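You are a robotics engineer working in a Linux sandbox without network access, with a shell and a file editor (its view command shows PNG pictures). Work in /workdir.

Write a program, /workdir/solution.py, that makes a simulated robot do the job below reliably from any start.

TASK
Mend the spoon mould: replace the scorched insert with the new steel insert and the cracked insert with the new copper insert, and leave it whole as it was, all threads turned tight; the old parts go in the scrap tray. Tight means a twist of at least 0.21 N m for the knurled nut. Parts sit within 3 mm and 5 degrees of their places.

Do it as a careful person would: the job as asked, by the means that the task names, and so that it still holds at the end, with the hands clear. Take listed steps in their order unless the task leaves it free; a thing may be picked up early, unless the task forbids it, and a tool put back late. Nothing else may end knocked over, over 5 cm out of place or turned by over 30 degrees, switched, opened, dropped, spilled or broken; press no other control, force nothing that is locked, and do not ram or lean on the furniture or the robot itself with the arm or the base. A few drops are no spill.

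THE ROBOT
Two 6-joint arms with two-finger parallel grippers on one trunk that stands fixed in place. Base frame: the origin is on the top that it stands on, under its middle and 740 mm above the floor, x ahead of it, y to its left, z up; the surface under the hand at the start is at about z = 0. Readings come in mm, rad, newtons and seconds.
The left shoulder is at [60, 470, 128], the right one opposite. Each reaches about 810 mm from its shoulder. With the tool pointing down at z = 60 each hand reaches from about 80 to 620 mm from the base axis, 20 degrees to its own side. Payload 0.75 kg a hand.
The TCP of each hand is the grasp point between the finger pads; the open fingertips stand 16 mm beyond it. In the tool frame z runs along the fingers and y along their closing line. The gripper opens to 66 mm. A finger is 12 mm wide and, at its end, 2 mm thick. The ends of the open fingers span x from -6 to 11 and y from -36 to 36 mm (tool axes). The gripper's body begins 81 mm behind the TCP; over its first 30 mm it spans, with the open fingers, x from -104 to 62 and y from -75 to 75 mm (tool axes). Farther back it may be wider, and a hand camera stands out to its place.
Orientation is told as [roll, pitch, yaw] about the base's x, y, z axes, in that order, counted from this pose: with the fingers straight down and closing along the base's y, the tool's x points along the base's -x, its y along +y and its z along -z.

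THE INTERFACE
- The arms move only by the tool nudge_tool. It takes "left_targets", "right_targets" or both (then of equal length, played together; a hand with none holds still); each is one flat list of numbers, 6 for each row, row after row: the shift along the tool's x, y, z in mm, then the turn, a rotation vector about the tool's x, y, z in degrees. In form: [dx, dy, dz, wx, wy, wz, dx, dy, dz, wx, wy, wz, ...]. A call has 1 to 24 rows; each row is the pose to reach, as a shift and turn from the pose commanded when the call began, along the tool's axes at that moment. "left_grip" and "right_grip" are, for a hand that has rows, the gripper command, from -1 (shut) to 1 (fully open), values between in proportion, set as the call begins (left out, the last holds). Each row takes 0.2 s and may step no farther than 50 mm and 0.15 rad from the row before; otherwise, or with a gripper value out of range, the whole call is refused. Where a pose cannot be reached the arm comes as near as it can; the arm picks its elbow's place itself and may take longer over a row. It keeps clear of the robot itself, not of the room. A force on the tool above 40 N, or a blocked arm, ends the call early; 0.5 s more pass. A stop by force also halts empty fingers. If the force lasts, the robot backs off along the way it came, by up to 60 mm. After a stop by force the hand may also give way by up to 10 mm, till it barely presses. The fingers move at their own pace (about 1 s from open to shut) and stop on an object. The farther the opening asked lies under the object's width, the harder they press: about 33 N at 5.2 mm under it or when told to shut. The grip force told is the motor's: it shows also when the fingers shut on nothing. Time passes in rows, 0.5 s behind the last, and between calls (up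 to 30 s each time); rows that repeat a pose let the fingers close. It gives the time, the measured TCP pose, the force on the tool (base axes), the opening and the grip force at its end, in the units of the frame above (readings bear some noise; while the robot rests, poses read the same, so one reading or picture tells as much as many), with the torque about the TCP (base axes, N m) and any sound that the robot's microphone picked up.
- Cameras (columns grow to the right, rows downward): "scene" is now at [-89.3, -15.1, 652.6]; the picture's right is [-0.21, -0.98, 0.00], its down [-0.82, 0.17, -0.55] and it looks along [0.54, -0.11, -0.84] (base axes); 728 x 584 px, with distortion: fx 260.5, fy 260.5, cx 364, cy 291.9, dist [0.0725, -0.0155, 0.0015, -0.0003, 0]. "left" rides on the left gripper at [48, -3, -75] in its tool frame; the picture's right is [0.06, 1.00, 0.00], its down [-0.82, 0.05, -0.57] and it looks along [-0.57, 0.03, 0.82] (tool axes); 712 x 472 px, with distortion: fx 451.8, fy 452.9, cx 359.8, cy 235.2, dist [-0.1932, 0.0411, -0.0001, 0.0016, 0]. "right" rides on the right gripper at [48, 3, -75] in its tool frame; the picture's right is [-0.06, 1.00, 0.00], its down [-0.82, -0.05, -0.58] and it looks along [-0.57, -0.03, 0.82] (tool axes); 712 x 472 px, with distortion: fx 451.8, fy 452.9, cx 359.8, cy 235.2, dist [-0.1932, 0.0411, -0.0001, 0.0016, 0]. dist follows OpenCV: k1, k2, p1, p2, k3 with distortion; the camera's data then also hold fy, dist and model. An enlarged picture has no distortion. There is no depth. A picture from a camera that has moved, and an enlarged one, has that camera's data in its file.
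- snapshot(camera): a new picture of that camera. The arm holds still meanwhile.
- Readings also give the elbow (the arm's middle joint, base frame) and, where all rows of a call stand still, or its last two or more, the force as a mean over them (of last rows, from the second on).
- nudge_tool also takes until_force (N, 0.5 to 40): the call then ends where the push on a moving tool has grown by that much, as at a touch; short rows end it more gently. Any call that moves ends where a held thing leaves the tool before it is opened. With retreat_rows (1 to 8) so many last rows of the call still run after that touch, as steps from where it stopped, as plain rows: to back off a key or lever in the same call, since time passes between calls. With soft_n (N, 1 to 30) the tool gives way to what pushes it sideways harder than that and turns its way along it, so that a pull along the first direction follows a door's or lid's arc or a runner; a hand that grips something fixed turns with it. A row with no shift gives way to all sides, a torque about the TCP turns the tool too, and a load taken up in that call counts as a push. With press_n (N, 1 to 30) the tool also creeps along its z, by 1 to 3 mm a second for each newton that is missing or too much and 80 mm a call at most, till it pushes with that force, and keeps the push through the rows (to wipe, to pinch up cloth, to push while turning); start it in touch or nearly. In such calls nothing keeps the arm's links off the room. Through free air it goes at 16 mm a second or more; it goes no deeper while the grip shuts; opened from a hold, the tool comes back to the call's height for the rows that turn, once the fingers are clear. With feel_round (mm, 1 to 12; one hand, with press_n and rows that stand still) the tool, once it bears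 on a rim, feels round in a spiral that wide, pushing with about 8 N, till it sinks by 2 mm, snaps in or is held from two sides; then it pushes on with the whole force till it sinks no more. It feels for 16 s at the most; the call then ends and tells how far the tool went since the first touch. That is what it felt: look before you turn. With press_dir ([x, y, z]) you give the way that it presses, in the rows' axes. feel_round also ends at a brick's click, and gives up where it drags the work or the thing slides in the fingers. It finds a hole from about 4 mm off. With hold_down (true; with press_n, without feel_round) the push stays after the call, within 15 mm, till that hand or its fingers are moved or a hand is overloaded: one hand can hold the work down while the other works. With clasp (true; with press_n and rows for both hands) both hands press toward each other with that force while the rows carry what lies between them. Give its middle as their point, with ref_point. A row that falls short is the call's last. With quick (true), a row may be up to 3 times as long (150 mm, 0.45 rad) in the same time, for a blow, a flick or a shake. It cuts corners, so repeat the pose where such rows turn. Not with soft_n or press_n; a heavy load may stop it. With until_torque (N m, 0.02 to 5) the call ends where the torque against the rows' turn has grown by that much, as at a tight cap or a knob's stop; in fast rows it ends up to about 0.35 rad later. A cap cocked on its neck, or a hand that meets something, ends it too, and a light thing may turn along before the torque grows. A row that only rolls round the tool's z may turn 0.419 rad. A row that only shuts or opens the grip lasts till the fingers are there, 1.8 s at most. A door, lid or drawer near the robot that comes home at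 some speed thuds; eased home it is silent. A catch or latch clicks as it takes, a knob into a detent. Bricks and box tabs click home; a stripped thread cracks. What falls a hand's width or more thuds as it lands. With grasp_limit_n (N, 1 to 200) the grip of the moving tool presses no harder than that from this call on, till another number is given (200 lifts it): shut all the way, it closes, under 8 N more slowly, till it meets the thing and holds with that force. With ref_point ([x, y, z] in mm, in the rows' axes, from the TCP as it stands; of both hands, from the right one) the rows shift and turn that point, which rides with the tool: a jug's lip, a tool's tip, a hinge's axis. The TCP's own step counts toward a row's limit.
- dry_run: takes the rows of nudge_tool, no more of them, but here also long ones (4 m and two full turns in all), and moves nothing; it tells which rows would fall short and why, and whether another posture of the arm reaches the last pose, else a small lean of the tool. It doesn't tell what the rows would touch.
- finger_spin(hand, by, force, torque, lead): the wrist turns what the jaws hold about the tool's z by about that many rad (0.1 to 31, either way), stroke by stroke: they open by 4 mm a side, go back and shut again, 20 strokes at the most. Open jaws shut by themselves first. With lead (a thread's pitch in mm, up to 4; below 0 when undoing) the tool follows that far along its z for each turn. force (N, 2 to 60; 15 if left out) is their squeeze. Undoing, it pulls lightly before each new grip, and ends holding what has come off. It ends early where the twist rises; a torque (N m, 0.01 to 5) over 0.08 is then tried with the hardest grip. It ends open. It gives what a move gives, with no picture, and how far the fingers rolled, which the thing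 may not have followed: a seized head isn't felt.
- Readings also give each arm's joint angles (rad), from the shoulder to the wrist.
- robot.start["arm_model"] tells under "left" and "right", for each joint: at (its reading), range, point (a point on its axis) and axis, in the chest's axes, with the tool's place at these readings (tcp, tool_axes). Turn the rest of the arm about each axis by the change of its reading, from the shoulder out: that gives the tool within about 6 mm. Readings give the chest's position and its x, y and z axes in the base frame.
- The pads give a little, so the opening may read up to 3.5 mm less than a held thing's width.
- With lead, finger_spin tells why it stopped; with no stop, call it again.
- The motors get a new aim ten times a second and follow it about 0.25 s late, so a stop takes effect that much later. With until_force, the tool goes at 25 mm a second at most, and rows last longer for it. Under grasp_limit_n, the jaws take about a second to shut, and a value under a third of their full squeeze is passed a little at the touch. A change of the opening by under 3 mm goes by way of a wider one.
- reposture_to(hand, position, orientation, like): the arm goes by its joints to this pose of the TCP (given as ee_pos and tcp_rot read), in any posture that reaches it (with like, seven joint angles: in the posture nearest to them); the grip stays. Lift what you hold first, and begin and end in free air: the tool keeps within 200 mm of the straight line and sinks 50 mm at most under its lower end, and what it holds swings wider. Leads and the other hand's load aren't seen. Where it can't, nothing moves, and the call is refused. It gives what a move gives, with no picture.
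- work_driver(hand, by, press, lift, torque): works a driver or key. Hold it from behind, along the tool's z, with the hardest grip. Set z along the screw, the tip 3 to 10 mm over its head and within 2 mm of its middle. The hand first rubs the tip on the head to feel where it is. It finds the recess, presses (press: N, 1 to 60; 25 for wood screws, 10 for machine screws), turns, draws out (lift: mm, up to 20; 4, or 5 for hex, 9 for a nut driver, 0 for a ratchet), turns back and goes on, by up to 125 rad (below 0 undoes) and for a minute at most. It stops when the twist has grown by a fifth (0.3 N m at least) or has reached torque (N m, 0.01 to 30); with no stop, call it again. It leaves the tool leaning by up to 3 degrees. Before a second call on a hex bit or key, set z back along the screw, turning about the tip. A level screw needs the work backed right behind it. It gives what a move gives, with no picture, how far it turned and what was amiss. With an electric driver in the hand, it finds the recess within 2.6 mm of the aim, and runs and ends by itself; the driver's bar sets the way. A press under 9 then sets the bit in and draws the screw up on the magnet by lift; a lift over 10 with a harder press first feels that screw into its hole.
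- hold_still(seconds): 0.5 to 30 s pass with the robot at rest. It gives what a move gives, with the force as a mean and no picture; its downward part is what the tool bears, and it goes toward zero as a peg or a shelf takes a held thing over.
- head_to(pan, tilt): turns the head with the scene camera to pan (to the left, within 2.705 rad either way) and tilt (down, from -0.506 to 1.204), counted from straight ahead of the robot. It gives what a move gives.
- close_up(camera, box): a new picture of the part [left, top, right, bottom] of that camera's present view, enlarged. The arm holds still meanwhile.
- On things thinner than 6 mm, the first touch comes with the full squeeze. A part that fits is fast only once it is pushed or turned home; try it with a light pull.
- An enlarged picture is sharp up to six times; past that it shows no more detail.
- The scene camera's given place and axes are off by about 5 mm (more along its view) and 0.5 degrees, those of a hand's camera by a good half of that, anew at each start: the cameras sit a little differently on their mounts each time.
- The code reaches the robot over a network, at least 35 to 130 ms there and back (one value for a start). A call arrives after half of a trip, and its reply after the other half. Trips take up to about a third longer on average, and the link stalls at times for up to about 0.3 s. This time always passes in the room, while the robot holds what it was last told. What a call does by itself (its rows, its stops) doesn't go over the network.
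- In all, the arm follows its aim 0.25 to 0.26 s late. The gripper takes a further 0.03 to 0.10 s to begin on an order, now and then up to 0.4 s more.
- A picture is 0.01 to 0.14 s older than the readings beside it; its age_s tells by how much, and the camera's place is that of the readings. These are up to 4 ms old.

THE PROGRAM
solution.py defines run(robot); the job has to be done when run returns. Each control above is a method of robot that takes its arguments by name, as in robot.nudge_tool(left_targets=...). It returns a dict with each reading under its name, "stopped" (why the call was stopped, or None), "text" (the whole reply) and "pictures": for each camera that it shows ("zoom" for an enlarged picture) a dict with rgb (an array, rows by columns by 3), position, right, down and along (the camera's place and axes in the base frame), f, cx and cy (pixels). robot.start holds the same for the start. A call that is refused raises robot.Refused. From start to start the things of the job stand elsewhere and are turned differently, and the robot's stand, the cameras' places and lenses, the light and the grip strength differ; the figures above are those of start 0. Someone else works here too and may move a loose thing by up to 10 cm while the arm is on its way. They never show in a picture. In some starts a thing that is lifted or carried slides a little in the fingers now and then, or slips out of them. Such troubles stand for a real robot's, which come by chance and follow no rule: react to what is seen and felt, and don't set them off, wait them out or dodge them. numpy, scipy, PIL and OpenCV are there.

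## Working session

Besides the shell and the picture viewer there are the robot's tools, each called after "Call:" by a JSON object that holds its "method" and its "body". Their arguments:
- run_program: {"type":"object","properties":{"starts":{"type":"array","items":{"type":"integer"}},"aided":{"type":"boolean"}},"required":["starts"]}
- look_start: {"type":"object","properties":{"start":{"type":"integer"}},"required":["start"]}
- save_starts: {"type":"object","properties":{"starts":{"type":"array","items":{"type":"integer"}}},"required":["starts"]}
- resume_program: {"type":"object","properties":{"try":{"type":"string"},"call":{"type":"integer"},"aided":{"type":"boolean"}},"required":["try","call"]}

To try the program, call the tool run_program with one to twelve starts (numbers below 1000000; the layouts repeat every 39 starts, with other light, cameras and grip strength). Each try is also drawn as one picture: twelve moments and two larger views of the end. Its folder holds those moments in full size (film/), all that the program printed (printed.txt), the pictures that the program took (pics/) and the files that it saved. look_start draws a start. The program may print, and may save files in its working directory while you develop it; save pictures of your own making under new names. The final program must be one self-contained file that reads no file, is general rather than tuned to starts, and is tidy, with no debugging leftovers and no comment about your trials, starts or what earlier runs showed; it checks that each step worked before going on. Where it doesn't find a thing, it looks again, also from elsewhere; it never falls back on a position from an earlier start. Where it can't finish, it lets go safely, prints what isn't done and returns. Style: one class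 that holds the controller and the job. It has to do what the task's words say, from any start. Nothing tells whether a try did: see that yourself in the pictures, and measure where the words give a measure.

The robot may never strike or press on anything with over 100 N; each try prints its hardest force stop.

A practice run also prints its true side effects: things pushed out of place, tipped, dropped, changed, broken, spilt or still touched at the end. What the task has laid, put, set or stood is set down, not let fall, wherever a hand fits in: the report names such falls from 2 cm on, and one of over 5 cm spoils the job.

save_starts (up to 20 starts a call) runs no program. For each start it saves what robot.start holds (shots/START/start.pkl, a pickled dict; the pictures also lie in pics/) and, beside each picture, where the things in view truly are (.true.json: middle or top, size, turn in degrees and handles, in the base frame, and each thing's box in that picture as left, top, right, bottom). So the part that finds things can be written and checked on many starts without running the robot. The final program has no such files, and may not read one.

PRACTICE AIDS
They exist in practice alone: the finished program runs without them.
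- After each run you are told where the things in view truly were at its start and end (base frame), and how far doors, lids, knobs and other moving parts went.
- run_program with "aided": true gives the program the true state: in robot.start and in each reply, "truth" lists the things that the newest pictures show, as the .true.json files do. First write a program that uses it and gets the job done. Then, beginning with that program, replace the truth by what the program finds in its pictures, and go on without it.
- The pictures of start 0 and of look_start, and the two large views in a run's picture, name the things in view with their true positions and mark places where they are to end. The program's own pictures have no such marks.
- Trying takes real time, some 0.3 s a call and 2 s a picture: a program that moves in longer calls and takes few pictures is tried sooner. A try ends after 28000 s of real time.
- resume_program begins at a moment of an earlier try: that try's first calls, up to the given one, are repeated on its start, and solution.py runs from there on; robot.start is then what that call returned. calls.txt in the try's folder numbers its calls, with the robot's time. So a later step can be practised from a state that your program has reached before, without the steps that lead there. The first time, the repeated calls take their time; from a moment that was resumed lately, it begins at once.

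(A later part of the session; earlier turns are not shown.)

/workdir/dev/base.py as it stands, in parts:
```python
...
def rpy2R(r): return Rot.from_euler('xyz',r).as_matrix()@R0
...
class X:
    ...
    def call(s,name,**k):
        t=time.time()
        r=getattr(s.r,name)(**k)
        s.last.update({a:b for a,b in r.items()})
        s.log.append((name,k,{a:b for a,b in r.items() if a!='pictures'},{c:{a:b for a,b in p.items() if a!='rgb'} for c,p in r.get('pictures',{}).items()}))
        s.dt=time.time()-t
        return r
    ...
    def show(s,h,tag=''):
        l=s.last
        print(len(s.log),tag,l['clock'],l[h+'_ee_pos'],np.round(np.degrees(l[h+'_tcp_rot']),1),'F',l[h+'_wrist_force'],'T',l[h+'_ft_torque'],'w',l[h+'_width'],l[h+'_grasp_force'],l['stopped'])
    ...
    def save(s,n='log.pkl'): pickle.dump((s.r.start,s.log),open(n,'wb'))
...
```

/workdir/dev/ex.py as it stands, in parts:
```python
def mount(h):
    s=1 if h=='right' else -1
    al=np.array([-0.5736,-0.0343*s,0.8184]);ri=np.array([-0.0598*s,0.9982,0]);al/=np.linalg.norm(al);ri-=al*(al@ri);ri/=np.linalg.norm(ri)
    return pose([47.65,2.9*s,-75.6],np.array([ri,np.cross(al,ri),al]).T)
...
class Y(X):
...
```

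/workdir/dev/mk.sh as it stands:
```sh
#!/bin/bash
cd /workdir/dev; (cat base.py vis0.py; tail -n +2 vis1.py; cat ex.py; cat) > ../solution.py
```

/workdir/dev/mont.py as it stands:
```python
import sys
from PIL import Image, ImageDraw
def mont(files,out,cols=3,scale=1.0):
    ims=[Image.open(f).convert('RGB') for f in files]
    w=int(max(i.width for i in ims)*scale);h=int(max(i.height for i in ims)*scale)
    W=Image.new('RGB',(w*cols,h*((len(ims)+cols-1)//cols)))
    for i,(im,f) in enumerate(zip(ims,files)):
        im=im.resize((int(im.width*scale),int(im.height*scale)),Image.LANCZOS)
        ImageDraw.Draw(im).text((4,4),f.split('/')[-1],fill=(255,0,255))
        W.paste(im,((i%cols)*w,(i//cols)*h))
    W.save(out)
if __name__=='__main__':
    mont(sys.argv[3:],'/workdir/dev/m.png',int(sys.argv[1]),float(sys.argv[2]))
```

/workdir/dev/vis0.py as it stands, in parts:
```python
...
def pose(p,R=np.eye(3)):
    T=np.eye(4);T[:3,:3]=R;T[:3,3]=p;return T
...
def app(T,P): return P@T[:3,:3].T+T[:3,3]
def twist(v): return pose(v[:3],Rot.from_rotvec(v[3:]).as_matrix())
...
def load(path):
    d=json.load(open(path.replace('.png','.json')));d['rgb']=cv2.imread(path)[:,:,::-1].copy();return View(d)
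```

```bash
cd /workdir; cut -c1-260 runs/005_start6/printed.txt | head -60; cat runs/005_start6/calls.txt | tail -15;  python3 dev/mont.py 3 0.7 $(ls runs/005_start6/pics/*right.png | tail -12)
```

```text
left mount 0.9960805091997695 [ 0.9 -0.8  1.2]
right mount 0.9484091562354106 [-1.8  0.7  0.6]
2 go [ 237. -251.  156.] true [ 236.9 -250.4  156. ] 3.6 [236.9, -250.4, 156.0] [-0.1 -0.2  0.1] F [-0.6, -1.3, 4.2] T [-0.23, 0.1, 0.04] w 66.0 0.0 None
look 0.81 true [ 242.1 -250.   154.3] [-2.9 -3.3  1.9] dp [ 5.2  0.4 -1.7] [-2.71 -3.2   1.67]
6 go [ 267. -251.  111.] true [ 266.8 -251.5  109.5] 8.0 [261.6, -251.9, 111.2] [ -1.7   4.1 -62. ] F [-4.7, -3.5, 0.0] T [0.2, -0.14, -0.04] w 66.0 0.0 None
look 0.91 true [ 265.3 -253.   108.3] [ -1.    0.  -59.8] dp [ 3.7 -1.1 -2.9] [-3.25 -2.56  2.2 ]
10 go [ 267. -251.  111.] true [ 266.9 -250.9  109.3] 12.1 [263.2, -249.8, 112.2] [ 2.9  2.8 -1.8] F [-1.9, -3.3, -3.6] T [-0.08, -0.02, 0.03] w 66.0 0.1 None
look 0.83 true [ 266.8 -250.3  109.3] [-0.2 -0.2  0.3] dp [ 3.6 -0.5 -2.9] [-3.12 -3.    2.18]
14 go [ 267. -251.  111.] true [ 267.2 -251.4  110.7] 16.3 [263.6, -250.9, 113.6] [ 4.1 -1.  58. ] F [3.5, 4.6, -3.3] T [-0.21, 0.13, -0.01] w 66.0 0.1 None
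look 0.8 true [ 267.3 -251.3  110.7] [ 0.1  0.4 60.1] dp [ 3.7 -0.4 -2.9] [-3.25 -2.71  2.12]
18 go [ 267. -251.  111.] true [ 267.2 -251.1  110. ] 20.4 [263.5, -250.7, 112.9] [  0.5  -4.2 117.9] F [9.6, 8.4, -0.4] T [-0.2, 0.09, 0.07] w 66.0 0.1 None
look 0.83 true [ 266.3 -251.2  109.8] [-8.000e-01  1.000e-01  1.202e+02] dp [ 2.8 -0.5 -3.1] [-3.12 -3.2   2.23]
22 go [ 267. -251.  111.] true [ 267.8 -249.8  113.6] 24.5 [265.0, -249.3, 116.7] [ 4.2 -1.8 57.4] F [-3.8, -3.3, 0.7] T [-0.18, 0.21, -0.04] w 66.0 0.0 None
look 0.79 true [ 268.4 -250.   113.9] [ 0.1 -0.4 59.6] dp [ 3.4 -0.7 -2.8] [-3.37 -2.67  2.13]
24 grip 25.9 [265.4, -249.3, 116.8] [ 4.2 -1.8 57.4] F [-4.5, -4.3, -0.8] T [-0.01, 0.1, -0.05] w 44.0 0.1 None
27 go [ 267. -251.   86.] true [ 266.4 -251.    84.9] 28.8 [263.0, -250.3, 87.7] [ 4.1 -1.4 57.8] F [-2.2, -0.2, 1.8] T [0.14, -0.27, -0.01] w 44.0 0.0 None
look 0.8 true [ 266.  -250.8   84.8] [ 0.2 -0.1 60.4] dp [ 3.  -0.5 -2.9] [-3.15 -2.62  2.49]
 [('stopped', None), ('clock', 135.5), ('fingers rolled', -6.685), ('strokes', 7), ('pictures', {})]
29 spin 251.46494221687317 135.5 [261.2, -250.3, 86.9] [ -1.2  -3.5 172.9] F [1.2, -0.3, 1.2] T [-0.2, 0.14, 0.05] w 65.8 0.0 None
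clock: 135.5
left_ee_pos: [397.1, 469.7, 295.8]
left_tcp_rot: [-0.002, 0.009, -0.002]
left_wrist_force: [0.5, -0.1, 0.2]
left_mean force: [0.08, -0.05, -0.01]
left_ft_torque: [0.02, 0.04, 0.02]
left_width: 66.0
left_grasp_force: 0.1
left_joint angles: [0.0, -0.045, 0.0, 1.396, 0.002, 1.799, -0.002]
left_elbow: [106.0, 470.1, 429.9]
right_ee_pos: [261.2, -250.3, 86.9]
right_tcp_rot: [-0.021, -0.061, 3.017]
right_wrist_force: [1.2, -0.3, 1.2]
right_mean force: [-0.48, -2.07, 1.7]
right_ft_torque: [-0.2, 0.14, 0.05]
right_width: 65.8
right_grasp_force: 0.0
right_joint angles: [0.789, -0.068, 0.0, 2.143, 0.068, 1.087, -2.262]
right_elbow: [88.1, -442.0, 431.0]
chest position: [0.2, 0.1, 128.1]
chest axes: [[1.0, 0.0, 0.0], [0.0, 1.0, 0.0], [0.0, 0.0, 1.0]]
head pan, tilt: [-0.138, 1.035]
fingers rolled: -6.685
strokes: 7
[{'name': 'knurled nut', 'centre': [267.0, -47.0, 75.0], 'size': [30.0, 30.0, 17.0], 'yaw': -90.0, 'tilt': 0, 'foot_top_z': [67.0, 84.0]}, {'name': 'knurled nut', 'centre': [267.0, -251.0, 77.0], 'size': [30.0, 30.0, 17.0], 'yaw': -80.0, 'tilt': 0, 'foot_top_z
 [('stopped', None), ('clock', 227.0), ('fingers rolled', -7.051), ('strokes', 5), ('pictures', {})]
31 spin 194.43488669395447 227.0 [262.0, -250.0, 87.7] [  -1.2   -3.5 -170.7] F [-0.8, -1.8, -0.9] T [0.12, -0.05, -0.02] w 66.0 0.1 None
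[{'name': 'knurled nut', 'centre': [267.0, -46.0, 75.0], 'size': [30.0, 30.0, 17.0], 'yaw': -90.0, 'tilt': 0, 'foot_top_z': [67.0, 84.0]}, {'name': 'knurled nut', 'centre': [268.0, -250.0, 78.0], 'size': [30.0, 30.0, 17.0], 'yaw': -33.0, 'tilt': 0, 'foot_top_z
 [('stopped', None), ('clock', 290.4), ('fingers rolled', -9.599), ('strokes', 4), ('pictures', {})]
33 spin 135.9937026500702 290.4 [260.6, -250.7, 92.0] [  -1.1   -4.  -162.6] F [-0.8, -2.3, -0.4] T [0.08, -0.02, 0.0] w 66.0 0.2 None
[{'name': 'knurled nut', 'centre': [267.0, -46.0, 75.0], 'size': [30.0, 30.0, 17.0], 'yaw': -90.0, 'tilt': 0, 'foot_top_z': [67.0, 84.0]}, {'name': 'knurled nut', 'centre': [268.0, -250.0, 80.0], 'size': [30.0, 30.0, 17.0], 'yaw': 160.0, 'tilt': 0, 'foot_top_z
 [('stopped', None), ('clock', 384.8), ('fingers rolled', -5.393), ('strokes', 5), ('pictures', {})]
35 spin 205.55208683013916 384.8 [262.0, -251.2, 88.6] [   0.7   -4.4 -155.5] F [-0.7, -1.5, 1.5] T [-0.19, 0.1, 0.04] w 66.0 0.0 None
[{'name': 'knurled nut', 'centre': [267.0, -46.0, 75.0], 'size': [30.0, 30.0, 17.0], 'yaw': -90.0, 'tilt': 0, 'foot_top_z': [67.0, 84.0]}, {'name': 'knurled nut', 'centre': [267.0, -250.0, 81.0], 'size': [30.0, 30.0, 17.0], 'yaw': 140.0, 'tilt': 0, 'foot_top_z
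 [('stopped', None), ('clock', 455.3), ('fingers rolled', -11.711), ('strokes', 5), ('pictures', {})]
37 spin 145.94678115844727 455.3 [263.4, -249.3, 90.4] [   0.3   -4.5 -153.7] F [-1.3, -0.8, 0.1] T [0.1, 0.0, -0.02] w 63.0 0.1 None
[{'name': 'knurled nut', 'centre': [267.0, -46.0, 75.0], 'size': [30.0, 30.0, 17.0], 'yaw': -90.0, 'tilt': 0, 'foot_top_z': [67.0, 84.0]}, {'name': 'knurled nut', 'centre': [268.0, -250.0, 83.0], 'size': [30.0, 30.0, 17.0], 'yaw': 93.0, 'tilt': 0, 'foot_top_z'
 [('stopped', None), ('clock', 527.4), ('fingers rolled', -9.25), ('strokes', 4), ('pictures', {})]
39 spin 140.16028785705566 527.4 [261.5, -249.5, 89.7] [   1.5   -4.  -165.1] F [0.3, -1.7, -0.9] T [0.16, -0.06, 0.0] w 65.5 0.0 None
[{'name': 'knurled nut', 'centre': [267.0, -46.0, 75.0], 'size': [30.0, 30.0, 17.0], 'yaw': -90.0, 'tilt': 0, 'foot_top_z': [67.0, 84.0]}, {'name': 'knurled nut', 'centre': [267.0, -250.0, 83.0], 'size': [30.0, 30.0, 17.0], 'yaw': -96.0, 'tilt': 0, 'foot_top_z
26 28.1 s nudge_tool
27 28.8 s nudge_tool
28 28.9 s snapshot
29 135.5 s finger_spin
30 135.6 s snapshot
31 227.0 s finger_spin
32 227.1 s snapshot
33 290.4 s finger_spin
34 290.4 s snapshot
35 384.8 s finger_spin
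36 384.8 s snapshot
37 455.3 s finger_spin
38 455.4 s snapshot
39 527.4 s finger_spin
40 527.4 s snapshot
```

View /workdir/dev/m.png

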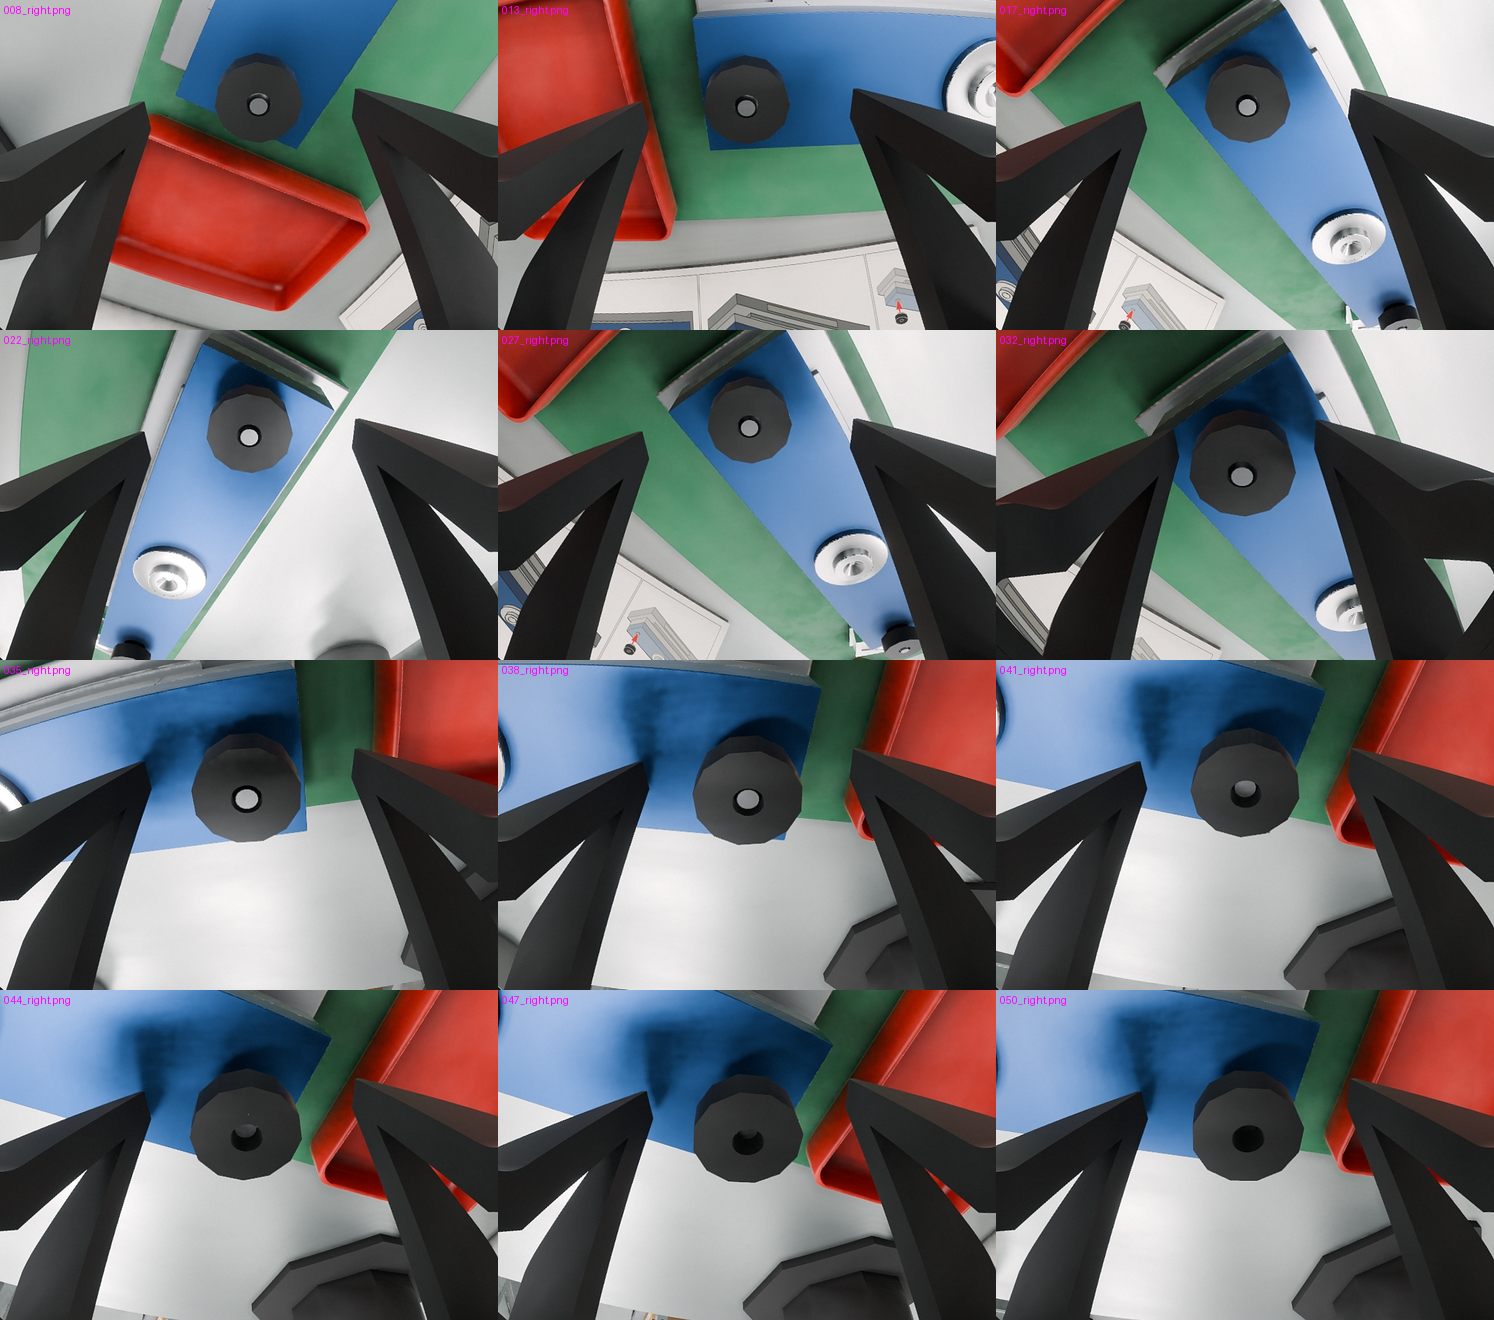

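```bash
cd /workdir/dev; cat > kin.py <<'EOF'
from vis0 import *
from base import rpy2R
IDX=[0,1,3,4,5,6]
class Kin:
    def __init__(s,st,h):
        m=st['arm_model'][h];c=np.array(st['chest position'])
        s.q0=np.array(m['at'])[IDX];s.pt=np.array(m['point'])[IDX]+c;ax=np.array(m['axis'])[IDX];s.ax=ax/np.linalg.norm(ax,axis=1)[:,None]
        U,_,V=np.linalg.svd(np.array(m['tool_axes']).T);s.T0=pose(np.array(m['tcp'])+c,U@V)
    def fk(s,q):
        T=np.eye(4);A=[];P=[]
        for a,p,d in zip(s.ax,s.pt,q-s.q0):
            A.append(T[:3,:3]@a);P.append(app(T,p));R=Rot.from_rotvec(a*d).as_matrix();T=T@pose(p-R@p,R)
        T=T@s.T0;A=np.array(A);P=np.array(P)
        return T,np.r_[np.cross(A,T[:3,3]-P).T,A.T]
    def ik(s,T,q):
        for i in range(20):
            F,J=s.fk(q);e=np.r_[T[:3,3]-F[:3,3],Rot.from_matrix(T[:3,:3]@F[:3,:3].T).as_rotvec()];q=q+np.linalg.solve(J,e)
            if np.abs(e).max()<1e-5: break
        return q
if __name__=='__main__':
  np.set_printoptions(suppress=True,linewidth=200,precision=3)
  for run in ('003_start0','005_start6'):
    st,log=pickle.load(open(f'../runs/{run}/log.pkl','rb'));h='right';K=Kin(st,h)
    C=pose(st[h+'_ee_pos'],rpy2R(st[h+'_tcp_rot']));E=[];TT=[];qp=K.q0
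    for n,k,r,p in log:
        if n=='finger_spin':break
        if n!='nudge_tool':continue
        row=np.array(k[h+'_targets'][-6:]);C=C@twist(np.r_[row[:3],np.radians(row[3:])])
        q=np.array(r[h+'_joint angles'])[IDX];F,J=K.fk(q);Tm=pose(r[h+'_ee_pos'],rpy2R(r[h+'_tcp_rot']))
        qm=K.ik(Tm,q);qc=K.ik(C,q)
        tau=J.T@np.r_[np.array(r[h+'_wrist_force'])/1000,r[h+'_ft_torque']]
        print((F[:3,3]-Tm[:3,3]).round(1),'dq',(1000*(qm-qp)).round(0),'e',(1000*(qc-qm)).round(0),'tau',tau.round(2));E.append(qc-qm);TT.append(tau);qp=qm
    E=np.array(E);TT=np.array(TT)
    for j in range(6):
        c=np.polyfit(E[:,j],TT[:,j],1);print(j,c,np.std(TT[:,j]-np.polyval(c,E[:,j])))
EOF
python3 kin.py
```

```text
[ 0.  -0.3 -0.3] dq [ 634.   14.   67.   -4.  -86. -142.] e [-1. 11. -9.  5. -4. -8.] tau [-0.02  0.69  3.34 -0.04  1.96  0.04]
[-0.2  0.2 -0.1] dq [ 135.  233.   16.    1. -258. -660.] e [  3.  11.   2.   9. -10.  -4.] tau [-0.05 -0.58  0.14 -0.14  0.68 -0.03]
[-0.3  0.2  0.2] dq [ 7.  7.  8.  0. -9.  6.] e [ -2.   6.   8.  12. -10.  -6.] tau [-0.22 -1.49 -1.39 -0.12  0.12 -0.02]
[-0.   0.2  0.7] dq [-1. -1. 13.  3. -8. -1.] e [-6.  1.  1. 13. -2. -7.] tau [-0.02 -0.96 -1.89 -0.12 -0.5  -0.01]
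[-0.   0.6  0.4] dq [  60.  121.   27.    0. -154.   60.] e [ 1. 10. -2. 14. -5.  1.] tau [-0.06 -1.57 -1.47 -0.15  0.02 -0.07]
[-0.3 -0.  -0.1] dq [ 3. 10.  0.  2. -9.  9.] e [ 4. 10. -6. 12.  0.  0.] tau [-0.2  -0.83  0.13 -0.21  0.75 -0.04]
[-0.3 -0.1 -0.2] dq [ 3.  0. -0. -0.  0.  3.] e [ 4.  9. -9. 11.  5. -3.] tau [-0.21 -0.21  1.72 -0.19  1.33 -0.05]
[ 0.3 -0.2  1. ] dq [ 66. -26.  33.  -1.  26. 837.] e [ -1. -32.   8.  11.  -2.   3.] tau [ 0.1   0.1  -3.68  0.08 -2.85 -0.02]
[-0.1 -0.2 -0.1] dq [  2. -47.  24.  -2.  -7.  14.] e [ -7. -25.   1.  13.  -2.  -4.] tau [ 0.14 -0.28 -4.   -0.01 -2.46 -0.02]
[-0.1  0.2  0.7] dq [-7. -1.  2.  4. -1. -3.] e [ -7. -17.  -8.  11.  -1.  -9.] tau [ 0.08  0.91 -0.9  -0.06 -0.92 -0.04]
[0.2 0.1 0.1] dq [  80.   18. -118.   -3.   75.  856.] e [ 1.  3. -7. 10.  3.  6.] tau [-0.42  0.53  3.59 -0.27  2.03 -0.03]
[ 0.2 -0.5 -0.5] dq [10. 20. -4. -1.  5. 25.] e [-2.  4. -3. 13.  1. -7.] tau [-0.38  0.52  2.87 -0.15  1.53 -0.05]
[ 0.3 -0.2  0.3] dq [ 0.  2.  1.  1.  2. -9.] e [ -5.   3.   0.  14.  -2. -10.] tau [ 0.01 -0.98 -0.56 -0.02  0.3   0.01]
[0.1 0.4 0.5] dq [-235. -118.  350.    1. -206. -238.] e [ -9. -24.  12.  14. -11. -14.] tau [ 0.24  0.02 -3.72  0.11 -2.25 -0.  ]
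[-0.3 -0.   0.4] dq [-10. -29.  13.   5.  -8. -12.] e [ -5. -25.  10.  10. -11.  -5.] tau [ 0.19 -0.05 -3.64  0.05 -2.17  0.01]
[-0.1 -0.3 -0.1] dq [ -1.  -6.   7.  -1. -10.   8.] e [  1. -20.   2.   6.  -2.  -2.] tau [-0.09  0.05 -2.97 -0.01 -1.72 -0.04]
[-0.2 -0.   0.2] dq [ 298.  509. -749.  -12.  229.  296.] e [ -1.   2. -12.   8.   7.  -3.] tau [ 0.    0.94  3.9   0.06  2.55 -0.01]
[0.  0.  0.5] dq [  1.  23. -18.   2.  14.   1.] e [-6.  1. -7. 15.  1. -9.] tau [0.46 1.6  4.56 0.14 2.81 0.02]
[0.2 0.5 0.9] dq [-4.  1.  1.  2. -1. -4.] e [ -8.  -1.  -2.  19.  -3. -12.] tau [0.14 0.7  3.21 0.02 2.36 0.02]
[-0.2 -0.2  0.4] dq [ -63. -226.  229.   14.   15.  712.] e [ -6. -36.   8.  10.   2.   1.] tau [-0.11  0.11 -4.06 -0.11 -3.33 -0.  ]
[0.2 0.1 0.1] dq [ -0. -39.  11.  -5.   5.  15.] e [ -0. -34.   4.   6.   4.   2.] tau [-0.64 -0.44 -4.25 -0.25 -3.17 -0.04]
[ 0.2  0.2 -0.1] dq [ 7. -2.  2. -8.  4.  6.] e [ -1. -30.  -1.  10.   2.  -4.] tau [-0.35  0.74 -2.11 -0.1  -2.18 -0.01]
[-0.3  0.1 -0.1] dq [ -21.  119. -213.    3.   67.  747.] e [-4.  1. -8. 13.  2.  8.] tau [ 0.18  1.2   4.26  0.    2.72 -0.08]
[ 0.4 -0.   0.2] dq [ -1.  31. -10.   3.   4.  16.] e [-6.  1. -6. 11. -0.  2.] tau [ 0.28  1.23  3.82  0.04  2.37 -0.06]
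[ 0.1 -0.1  0.4] dq [-4.  1. -1.  0. -0.  0.] e [-5. -1. -4.  9. -3. -4.] tau [0.4  0.45 3.36 0.12 2.64 0.  ]
[0.3 0.1 0.2] dq [   22.  -236.   379.    -2.  -121. -1544.] e [  1. -31.   1.  10.   0. -11.] tau [-0.16 -0.15 -3.81 -0.15 -2.39  0.02]
[-0.2 -0.1  0.3] dq [  7. -28.   2.  -4.   4.  -7.] e [  0. -32.   3.  15.   1.  -9.] tau [-0.16  0.14 -3.27 -0.12 -2.6   0.01]
[-0.1 -0.1  0.2] dq [-0. -0.  0.  1.  3. -0.] e [ -0. -33.   4.  19.  -2.  -8.] tau [-0.29  0.81 -2.19 -0.17 -2.22  0.03]
[0.6 0.  0.2] dq [ -143.    -1.    61.    14.   -96. -1712.] e [ -9.   5.   1.  12.  -0. -18.] tau [-0.14 -1.6  -1.07 -0.03  0.31  0.04]
[ 0.4 -0.2  0.2] dq [ -7.  37.  -1. -10.   1. -15.] e [-8.  3. -2. 10.  1. -8.] tau [0.1  0.42 2.21 0.14 1.12 0.04]
[-0.3 -0.  -0. ] dq [-1.  0.  0. -4.  3.  4.] e [-7.  0. -6. 12. -0. -3.] tau [ 0.43  1.06  3.51  0.31  1.68 -0.01]
0 [-40.501  -0.141] 0.1999223302483134
1 [-6.891  0.041] 0.8289933675291736
2 [-403.958   -0.538] 1.798983033187873
3 [ 2.337 -0.071] 0.12933990754435937
4 [85.823  0.067] 2.000495397615234
5 [-4.087 -0.032] 0.022581247438293296
[0.4 0.2 0.4] dq [ 797. -151.  631.  -12. -498.  801.] e [-0. 10.  1. 11. -3. -3.] tau [-0.21 -1.02 -1.09 -0.13  0.17 -0.03]
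[0.1 0.1 0.2] dq [ 4. 11.  0.  8. -3.  0.] e [-4.  9.  2. 15. -2. -6.] tau [-0.06 -0.98 -0.59 -0.14  0.52 -0.04]
[ 0.3  0.4 -0. ] dq [-114.  101.   52.   84. -149.  925.] e [-6. 12.  1. 14.  1. -4.] tau [ 0.28 -0.97 -0.54  0.14  0.35 -0.  ]
[0.3 0.6 0.5] dq [-5.  4.  1.  3. -1.  3.] e [-6. 10. -2. 10.  5. -6.] tau [ 0.32 -0.24  1.47  0.16  0.85 -0.  ]
[0.3 0.  0.6] dq [-3. -1.  1.  1.  0. -3.] e [-2.  8. -6.  6.  9. -5.] tau [ 0.28 -0.15  1.63  0.16  0.92  0.02]
[0.1 0.1 0.1] dq [    2.     2.    -4.   -10.     4. -1028.] e [  0.   1.  -6.  10.  -2. -12.] tau [ 0.06  0.88  2.95 -0.05  1.64  0.03]
[ 0.2  0.2 -0. ] dq [  3.  -1.   1.   1. -10. -11.] e [-1. -6. -7. 13. -2. -8.] tau [-0.28  1.16  2.25 -0.28  0.98  0.01]
[0.6 0.2 0. ] dq [ 0. -0. -1.  1.  0. -0.] e [ -2. -12.  -6.  14.  -3.  -3.] tau [-0.22  1.18  2.21 -0.33  0.77 -0.03]
[-0.   0.3  0.7] dq [   -4.     0.    -2.     7.    -0. -1042.] e [ -4. -15.  -7.  11.   4.  -9.] tau [ 0.27  1.45  0.61  0.06 -0.53 -0.03]
[ 0.3 -0.   0.4] dq [-0. -0. -2. -3. 12. -7.] e [ -5. -17.  -6.  10.  -0.  -8.] tau [ 0.04  1.74  1.37  0.04 -0.37  0.06]
[ 0.7 -0.3  0.1] dq [-1. -1.  0. -3. -3. -1.] e [ -5. -19.  -5.  13.  -1.  -5.] tau [ 0.16  1.14 -0.68  0.1  -0.9   0.03]
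[ 0.4  0.  -0.2] dq [    1.    -5.    -1.    -1.    -8. -1034.] e [ -4. -19.   0.  14.  -2. -15.] tau [ 0.08  0.92 -1.22 -0.01 -1.56 -0.02]
[-0.  -0.1 -0.5] dq [ -0.  -1.   2.   0.  -1. -11.] e [ -3. -18.   3.  15.  -1. -13.] tau [-0.3   0.   -3.35 -0.11 -1.93 -0.01]
[ 0.4 -0.1  0.2] dq [ 1. -1.  8.  0. -7.  0.] e [ -2. -17.  -2.  16.   8. -12.] tau [-0.32  0.13 -3.76 -0.16 -2.34 -0.06]
[-0.1  0.1  0.1] dq [  -4.   -0.   -9.   10.   25. 1032.] e [-3. -8. -6. 12.  1. -0.] tau [ 0.22  0.96  1.5  -0.03  0.42 -0.03]
[0.1 0.1 0.2] dq [-1.  1. -4. -0. -1. 15.] e [-4. -0. -7.  9. -5. -3.] tau [ 0.44  0.83  2.48  0.17  1.38 -0.02]
[ 0.  -0.1  0.3] dq [  0.  -1.  -1.  -3. -13.   3.] e [-4.  8. -7.  8.  1. -9.] tau [0.12 0.12 1.67 0.06 1.28 0.06]
[-0.4 -0.1  0.2] dq [-1.  1. -1. -0.  0. -1.] e [-3.  7. -6.  8.  1. -8.] tau [0.06 0.39 2.27 0.04 1.32 0.06]
[ 0.4 -0.   0.1] dq [  2.  36.  49.  -0. -91. -12.] e [ 0. 11.  4.  8. -2. -6.] tau [ 0.05 -1.5  -1.5   0.13  0.1   0.03]
[0.2 0.7 0. ] dq [ 3.  4. 11. -4. -7.  5.] e [-0. 11.  3. 12.  2. -8.] tau [-0.24 -1.41 -1.31 -0.03  0.15 -0.  ]
[0.3 0.3 0.3] dq [ 1.  1.  1.  5.  2. -2.] e [-2.  9.  1. 11.  5. -9.] tau [ 0.43 -0.76 -0.18  0.18  0.06 -0.01]
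0 [-57.378  -0.109] 0.21424470347498642
1 [-62.199   0.084] 0.6274028104231072
2 [-357.98    -0.684] 1.199160416824012
3 [-30.299   0.342] 0.11765825486187145
4 [-66.125   0.203] 1.0442505838365832
5 [-0.626 -0.004] 0.03272396309809165
```

```bash
cd /workdir/dev; cat >> ex.py <<'EOF'
    def roll(s,h,ang,step=0.41,pre=0,post=0,dz=0,**k):
        n=int(np.ceil(abs(ang)/step));rows=[]
        for i in [0]*pre+list(range(1,n+1))+[n]*post: rows+=[0,0,float(dz*i/n),0,0,float(np.degrees(ang)*i/n)]
        t=s.last['clock'];r=s.call('nudge_tool',**{h+'_targets':rows},**k)
        s.show(h,f"roll {ang:.2f} n={n} sim {s.last['clock']-t:.1f} real {s.dt:.1f} q7={s.last[h+'_joint angles'][6]}");return r
    def q7(s,h): return s.last[h+'_joint angles'][6]*(1 if h=='right' else -1)
EOF
./mk.sh <<'EOF'
def run(robot):
    cam={h:mount(h) for h in ('left','right')};cam['right'][:3,3]+=[-1.8,.7,.6];cam['left'][:3,3]+=[.9,-.8,1.2]
    x=Y(robot,cam);h='right'
    try:
        x.roll(h,2.9-x.q7(h))
        for step in (0.41,0.8,1.2):
            try:
                x.roll(h,-2.9-x.q7(h),step,quick=step>.42);x.roll(h,2.9-x.q7(h),step,quick=step>.42)
            except robot.Refused as e: print('refused',step,e)
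        x.roll(h,-2.9-x.q7(h),0.41,pre=2,right_grip=-1,grasp_limit_n=200)
        for i in range(2):
            x.roll(h,2.9-x.q7(h),0.41,pre=1,right_grip=38/33-1)
            r=x.roll(h,-2.9-x.q7(h),0.41,pre=1,right_grip=26/33-1,dz=-1)
        r=x.call('snapshot',camera=h);print([t for t in r['truth'] if 'nut' in t['name']])
    finally: x.save()
EOF
```

```text
(no output)
```

Call:
{"method": "resume_program", "body": {"try": "runs/005_start6", "call": 27, "aided": true}}

```text
start 6: the program ran to its end; ended at 58 s after 11 calls; force stops 0; side effects: mould nut1 is still touched; picture: runs/006_start6/film.png
truly, at the start (base frame, mm): mould bolster middle [267.0, -149.0, 45.0], turned -90.0 degrees; steel insert middle [295.0, 53.0, 17.0], turned 159.0 degrees; copper insert middle [344.0, 149.0, 17.0], turned 114.0 degrees; retainer frame middle [267.0, -149.0, 43.0], turned -90.0 degrees; sprue plate middle [267.0, -149.0, 63.0], turned -90.0 degrees; knurled nut middle [267.0, -47.0, 75.0], turned -90.0 degrees; knurled nut middle [268.0, -251.0, 75.0], turned -90.0 degrees; mould scrap top [306.0, -376.0, 10.0], turned -89.0 degrees; scrap tray middle [306.0, -376.0, 21.0], turned -89.0 degrees; red spoon case middle [367.0, 350.0, 10.0], turned 178.0 degrees; mould leaflet middle [550.0, -245.0, 133.0], turned -82.0 degrees; yellow spoon case middle [488.0, 310.0, 10.0], turned -174.0 degrees; green spoon case middle [627.0, 410.0, 10.0], turned 172.0 degrees; blue t-shirt middle [331.0, -700.0, 22.0], its own corners (two of the hem, then the upper outer ends) [[491.0, -810.0, 40.0], [221.0, -801.0, 34.0], [174.0, -678.0, 20.0], [469.0, -654.0, 36.0]], the middle of its top edge [297.0, -576.0, 44.0], 23% lying open; laundry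 basket middle [335.0, -700.0, 25.0], turned -90.0 degrees; service board middle [303.0, -141.0, 3.0], turned -89.0 degrees
truly, at the end (base frame, mm): mould bolster middle [267.0, -149.0, 45.0], turned -90.0 degrees; steel insert middle [295.0, 53.0, 17.0], turned 159.0 degrees; copper insert middle [344.0, 148.0, 17.0], turned 114.0 degrees; retainer frame middle [267.0, -149.0, 43.0], turned -90.0 degrees; sprue plate middle [267.0, -149.0, 63.0], turned -90.0 degrees; knurled nut middle [267.0, -47.0, 75.0], turned -90.0 degrees; knurled nut middle [267.0, -251.0, 79.0], turned 175.0 degrees; mould scrap top [306.0, -376.0, 10.0], turned -89.0 degrees; service board middle [303.0, -141.0, 3.0], turned -89.0 degrees; scrap tray middle [306.0, -376.0, 21.0], turned -89.0 degrees; mould leaflet middle [550.0, -245.0, 133.0], turned -82.0 degrees; red spoon case middle [367.0, 350.0, 10.0], turned 178.0 degrees; yellow spoon case middle [488.0, 310.0, 10.0], turned -174.0 degrees; green spoon case middle [627.0, 410.0, 10.0], turned 172.0 degrees
1 roll 3.18 n=8 sim 2.2 real 2.4 q7=2.887 31.0 [263.0, -250.9, 86.5] [  -4.1    1.  -123.5] F [-0.7, -0.8, 2.9] T [-0.06, 0.05, 0.01] w 44.0 0.0 None
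2 roll -5.79 n=15 sim 3.5 real 6.6 q7=-2.875 34.5 [262.3, -251.2, 86.0] [  -4.    -1.4 -153.2] F [-3.2, -2.9, 3.3] T [-0.04, -0.1, -0.07] w 44.0 0.2 None
3 roll 5.78 n=15 sim 3.6 real 8.3 q7=2.875 38.1 [262.1, -250.2, 85.9] [  -4.3    0.9 -122.8] F [-1.1, -0.9, 1.2] T [-0.03, -0.02, -0.01] w 44.0 0.1 None
refused 0.8 row 1 steps farther than a row can; nothing moved
refused 1.2 row 1 steps farther than a row can; nothing moved
4 roll -5.78 n=15 sim 4.4 real 18.0 q7=-2.873 42.5 [263.6, -250.2, 86.8] [  -4.1   -1.2 -153.4] F [-0.5, -0.9, 6.5] T [0.09, -0.19, -0.07] w 26.8 33.3 None
5 roll 5.77 n=15 sim 4.0 real 8.8 q7=2.868 46.5 [262.7, -249.8, 86.2] [  -4.2    1.1 -122.4] F [0.2, 0.3, 0.8] T [-0.07, 0.0, 0.02] w 37.8 0.0 None
6 roll -5.77 n=15 sim 3.9 real 16.7 q7=-2.869 50.4 [263.2, -250.7, 86.8] [  -4.    -1.4 -153.6] F [1.1, 1.9, 5.2] T [0.05, -0.33, 0.01] w 28.8 15.7 None
7 roll 5.77 n=15 sim 4.0 real 5.3 q7=2.878 54.4 [262.3, -251.0, 86.2] [  -4.2    0.7 -122.9] F [-1.5, -1.5, 0.1] T [0.1, -0.18, -0.02] w 37.8 0.1 None
8 roll -5.78 n=15 sim 4.0 real 15.3 q7=-2.871 58.4 [263.0, -250.9, 87.1] [  -4.    -1.4 -153.4] F [3.0, 2.2, 6.3] T [0.11, -0.09, -0.05] w 28.5 15.3 None
[{'name': 'knurled nut', 'centre': [267.0, -47.0, 75.0], 'size': [30.0, 30.0, 17.0], 'yaw': -90.0, 'tilt': 0, 'foot_top_z': [67.0, 84.0]}, {'name': 'knurled nut', 'centre': [267.0, -251.0, 79.0], 'size': [30.0, 30.0, 17.0], 'yaw': 175.0, 'tilt': 0, 'foot_top_z': [70.0, 87.0]}]
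```

```bash
cd /workdir/dev; cat ../runs/006_start6/calls.txt | tail -14; ./mk.sh <<'EOF'
def run(robot):
    cam={h:mount(h) for h in ('left','right')};cam['right'][:3,3]+=[-1.8,.7,.6];cam['left'][:3,3]+=[.9,-.8,1.2]
    x=Y(robot,cam);h='right'
    try:
        x.roll(h,2.92-x.q7(h),0.418,pre=1,right_grip=38/33-1,dz=-3)
        for i in range(16):
            r=x.roll(h,-2.92-x.q7(h),0.418,pre=1,right_grip=26/33-1,dz=-1.2)
            r=x.call('snapshot',camera=h);print([(t['centre'],t['yaw'],t['foot_top_z']) for t in r['truth'] if 'nut' in t['name']])
            if i>=2:
                z=x.last['right_ee_pos'][2]
                x.call('nudge_tool',right_targets=[0,0,-6,0,0,0,0,0,-12,0,0,0]);x.show(h,'pull')
                if x.last['right_ee_pos'][2]-z>5:
                    x.call('snapshot',camera=h);break
                x.call('nudge_tool',right_targets=[0,0,12,0,0,0]);x.show(h,'back')
            x.roll(h,2.92-x.q7(h),0.418,pre=1,right_grip=38/33-1)
        x.call('close_up',camera='scene',box=[350,230,470,330])
    finally: x.save()
EOF
```

```text
23 24.6 s snapshot
24 25.9 s nudge_tool
25 27.3 s nudge_tool
26 28.1 s nudge_tool
27 28.8 s nudge_tool
28 31.0 s nudge_tool
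29 34.5 s nudge_tool
30 38.1 s nudge_tool
31 42.5 s nudge_tool
32 46.5 s nudge_tool
33 50.4 s nudge_tool
34 54.4 s nudge_tool
35 58.4 s nudge_tool
36 58.4 s snapshot
```

Call:
{"method": "resume_program", "body": {"try": "runs/006_start6", "call": 35, "aided": true}}

```text
start 6: the program ran to its end; ended at 92 s after 17 calls; force stops 0; side effects: mould nut1 is still touched; picture: runs/007_start6/film.png
truly, at the start (base frame, mm): mould bolster middle [267.0, -149.0, 45.0], turned -90.0 degrees; steel insert middle [295.0, 53.0, 17.0], turned 159.0 degrees; copper insert middle [344.0, 149.0, 17.0], turned 114.0 degrees; retainer frame middle [267.0, -149.0, 43.0], turned -90.0 degrees; sprue plate middle [267.0, -149.0, 63.0], turned -90.0 degrees; knurled nut middle [267.0, -47.0, 75.0], turned -90.0 degrees; knurled nut middle [268.0, -251.0, 75.0], turned -90.0 degrees; mould scrap top [306.0, -376.0, 10.0], turned -89.0 degrees; scrap tray middle [306.0, -376.0, 21.0], turned -89.0 degrees; red spoon case middle [367.0, 350.0, 10.0], turned 178.0 degrees; mould leaflet middle [550.0, -245.0, 133.0], turned -82.0 degrees; yellow spoon case middle [488.0, 310.0, 10.0], turned -174.0 degrees; green spoon case middle [627.0, 410.0, 10.0], turned 172.0 degrees; blue t-shirt middle [331.0, -700.0, 22.0], its own corners (two of the hem, then the upper outer ends) [[491.0, -810.0, 40.0], [221.0, -801.0, 34.0], [174.0, -678.0, 20.0], [469.0, -654.0, 36.0]], the middle of its top edge [297.0, -576.0, 44.0], 23% lying open; laundry basket middle [335.0, -700.0, 25.0], turned -90.0 degrees; service board middle [303.0, -141.0, 3.0], turned -89.0 degrees
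truly, at the end (base frame, mm): mould bolster middle [267.0, -149.0, 45.0], turned -90.0 degrees; steel insert middle [294.0, 52.0, 17.0], turned 159.0 degrees; copper insert middle [344.0, 148.0, 17.0], turned 114.0 degrees; retainer frame middle [267.0, -149.0, 43.0], turned -90.0 degrees; sprue plate middle [267.0, -149.0, 63.0], turned -90.0 degrees; knurled nut middle [266.0, -47.0, 75.0], turned -90.0 degrees; knurled nut middle [267.0, -252.0, 88.0], turned 71.0 degrees; mould scrap top [306.0, -376.0, 10.0], turned -89.0 degrees; service board middle [302.0, -142.0, 3.0], turned -89.0 degrees; scrap tray middle [306.0, -376.0, 21.0], turned -89.0 degrees; mould leaflet middle [550.0, -245.0, 133.0], turned -82.0 degrees; red spoon case middle [367.0, 350.0, 10.0], turned 178.0 degrees; yellow spoon case middle [488.0, 310.0, 10.0], turned -174.0 degrees; green spoon case middle [627.0, 410.0, 10.0], turned 172.0 degrees
1 roll 5.79 n=14 sim 3.5 real 3.7 q7=2.892 61.6 [261.2, -252.2, 86.9] [-4.300e+00  1.000e-01 -1.237e+02] F [0.5, -0.3, -0.9] T [-0.09, 0.14, 0.05] w 38.5 0.0 None
2 roll -5.81 n=14 sim 3.9 real 8.8 q7=-2.901 65.5 [264.0, -250.5, 89.0] [  -3.9   -1.4 -151.6] F [3.2, 4.7, 0.2] T [-0.03, -0.22, -0.06] w 27.2 8.1 None
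[([267.0, -47.0, 75.0], -90.0, [67.0, 84.0]), ([267.0, -251.0, 80.0], 142.0, [71.0, 88.0])]
4 roll 5.82 n=14 sim 3.8 real 4.8 q7=2.906 69.3 [262.7, -251.3, 88.7] [  -4.2    0.2 -124.3] F [2.0, 1.3, 0.0] T [-0.14, 0.12, -0.01] w 38.2 0.1 None
5 roll -5.83 n=14 sim 3.9 real 10.9 q7=-2.897 73.2 [262.9, -250.7, 90.1] [  -3.9   -1.7 -151.9] F [2.8, 4.6, -2.7] T [0.02, -0.3, -0.01] w 28.5 14.4 None
[([267.0, -47.0, 75.0], -90.0, [67.0, 84.0]), ([267.0, -251.0, 81.0], 111.0, [73.0, 90.0])]
7 roll 5.82 n=14 sim 3.9 real 4.2 q7=2.89 77.1 [262.5, -251.2, 90.3] [  -4.3    0.2 -123.6] F [3.3, 3.8, 0.7] T [-0.14, 0.09, 0.0] w 37.5 0.0 None
8 roll -5.81 n=14 sim 3.7 real 10.0 q7=-2.887 80.8 [262.6, -251.1, 90.8] [  -3.9   -1.8 -152.4] F [1.9, 2.9, 0.4] T [0.09, -0.29, -0.09] w 28.5 15.7 None
[([266.0, -47.0, 75.0], -90.0, [67.0, 84.0]), ([267.0, -251.0, 82.0], 85.0, [74.0, 91.0])]
10 pull 82.0 [259.8, -252.6, 94.0] [  -3.9   -3.  -151.6] F [0.6, 4.1, -19.3] T [0.26, -0.19, -0.09] w 27.2 11.1 None
11 back 82.7 [260.0, -252.3, 93.7] [  -4.    -2.6 -151.6] F [0.5, 1.4, 10.3] T [-0.24, 0.29, -0.04] w 27.5 10.2 None
12 roll 5.82 n=14 sim 3.8 real 3.8 q7=2.906 86.5 [262.6, -251.7, 91.6] [  -4.2    0.2 -124.3] F [2.9, 2.6, 0.6] T [-0.23, 0.16, 0.02] w 38.5 0.1 None
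13 roll -5.83 n=14 sim 3.9 real 12.5 q7=-2.896 90.4 [261.8, -251.2, 92.4] [  -3.9   -1.8 -151.8] F [1.1, 2.3, 0.2] T [-0.02, 0.06, -0.03] w 29.0 15.0 None
[([266.0, -47.0, 75.0], -90.0, [67.0, 84.0]), ([267.0, -251.0, 83.0], 71.0, [74.0, 92.0])]
15 pull 91.4 [261.8, -251.8, 97.6] [  -3.7   -2.6 -151.3] F [1.4, 4.7, -9.8] T [0.17, -0.29, -0.01] w 29.0 14.7 None
```

```bash
cd /workdir; cut -c1-200 runs/007_start6/printed.txt;  python3 dev/mont.py 3 0.7 $(ls runs/007_start6/pics/*right.png | tail -5) $(ls runs/007_start6/pics/*zoom.png)
```

```text
1 roll 5.79 n=14 sim 3.5 real 3.7 q7=2.892 61.6 [261.2, -252.2, 86.9] [-4.300e+00  1.000e-01 -1.237e+02] F [0.5, -0.3, -0.9] T [-0.09, 0.14, 0.05] w 38.5 0.0 None
2 roll -5.81 n=14 sim 3.9 real 8.8 q7=-2.901 65.5 [264.0, -250.5, 89.0] [  -3.9   -1.4 -151.6] F [3.2, 4.7, 0.2] T [-0.03, -0.22, -0.06] w 27.2 8.1 None
[([267.0, -47.0, 75.0], -90.0, [67.0, 84.0]), ([267.0, -251.0, 80.0], 142.0, [71.0, 88.0])]
4 roll 5.82 n=14 sim 3.8 real 4.8 q7=2.906 69.3 [262.7, -251.3, 88.7] [  -4.2    0.2 -124.3] F [2.0, 1.3, 0.0] T [-0.14, 0.12, -0.01] w 38.2 0.1 None
5 roll -5.83 n=14 sim 3.9 real 10.9 q7=-2.897 73.2 [262.9, -250.7, 90.1] [  -3.9   -1.7 -151.9] F [2.8, 4.6, -2.7] T [0.02, -0.3, -0.01] w 28.5 14.4 None
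[([267.0, -47.0, 75.0], -90.0, [67.0, 84.0]), ([267.0, -251.0, 81.0], 111.0, [73.0, 90.0])]
7 roll 5.82 n=14 sim 3.9 real 4.2 q7=2.89 77.1 [262.5, -251.2, 90.3] [  -4.3    0.2 -123.6] F [3.3, 3.8, 0.7] T [-0.14, 0.09, 0.0] w 37.5 0.0 None
8 roll -5.81 n=14 sim 3.7 real 10.0 q7=-2.887 80.8 [262.6, -251.1, 90.8] [  -3.9   -1.8 -152.4] F [1.9, 2.9, 0.4] T [0.09, -0.29, -0.09] w 28.5 15.7 None
[([266.0, -47.0, 75.0], -90.0, [67.0, 84.0]), ([267.0, -251.0, 82.0], 85.0, [74.0, 91.0])]
10 pull 82.0 [259.8, -252.6, 94.0] [  -3.9   -3.  -151.6] F [0.6, 4.1, -19.3] T [0.26, -0.19, -0.09] w 27.2 11.1 None
11 back 82.7 [260.0, -252.3, 93.7] [  -4.    -2.6 -151.6] F [0.5, 1.4, 10.3] T [-0.24, 0.29, -0.04] w 27.5 10.2 None
12 roll 5.82 n=14 sim 3.8 real 3.8 q7=2.906 86.5 [262.6, -251.7, 91.6] [  -4.2    0.2 -124.3] F [2.9, 2.6, 0.6] T [-0.23, 0.16, 0.02] w 38.5 0.1 None
13 roll -5.83 n=14 sim 3.9 real 12.5 q7=-2.896 90.4 [261.8, -251.2, 92.4] [  -3.9   -1.8 -151.8] F [1.1, 2.3, 0.2] T [-0.02, 0.06, -0.03] w 29.0 15.0 None
[([266.0, -47.0, 75.0], -90.0, [67.0, 84.0]), ([267.0, -251.0, 83.0], 71.0, [74.0, 92.0])]
15 pull 91.4 [261.8, -251.8, 97.6] [  -3.7   -2.6 -151.3] F [1.4, 4.7, -9.8] T [0.17, -0.29, -0.01] w 29.0 14.7 None
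```

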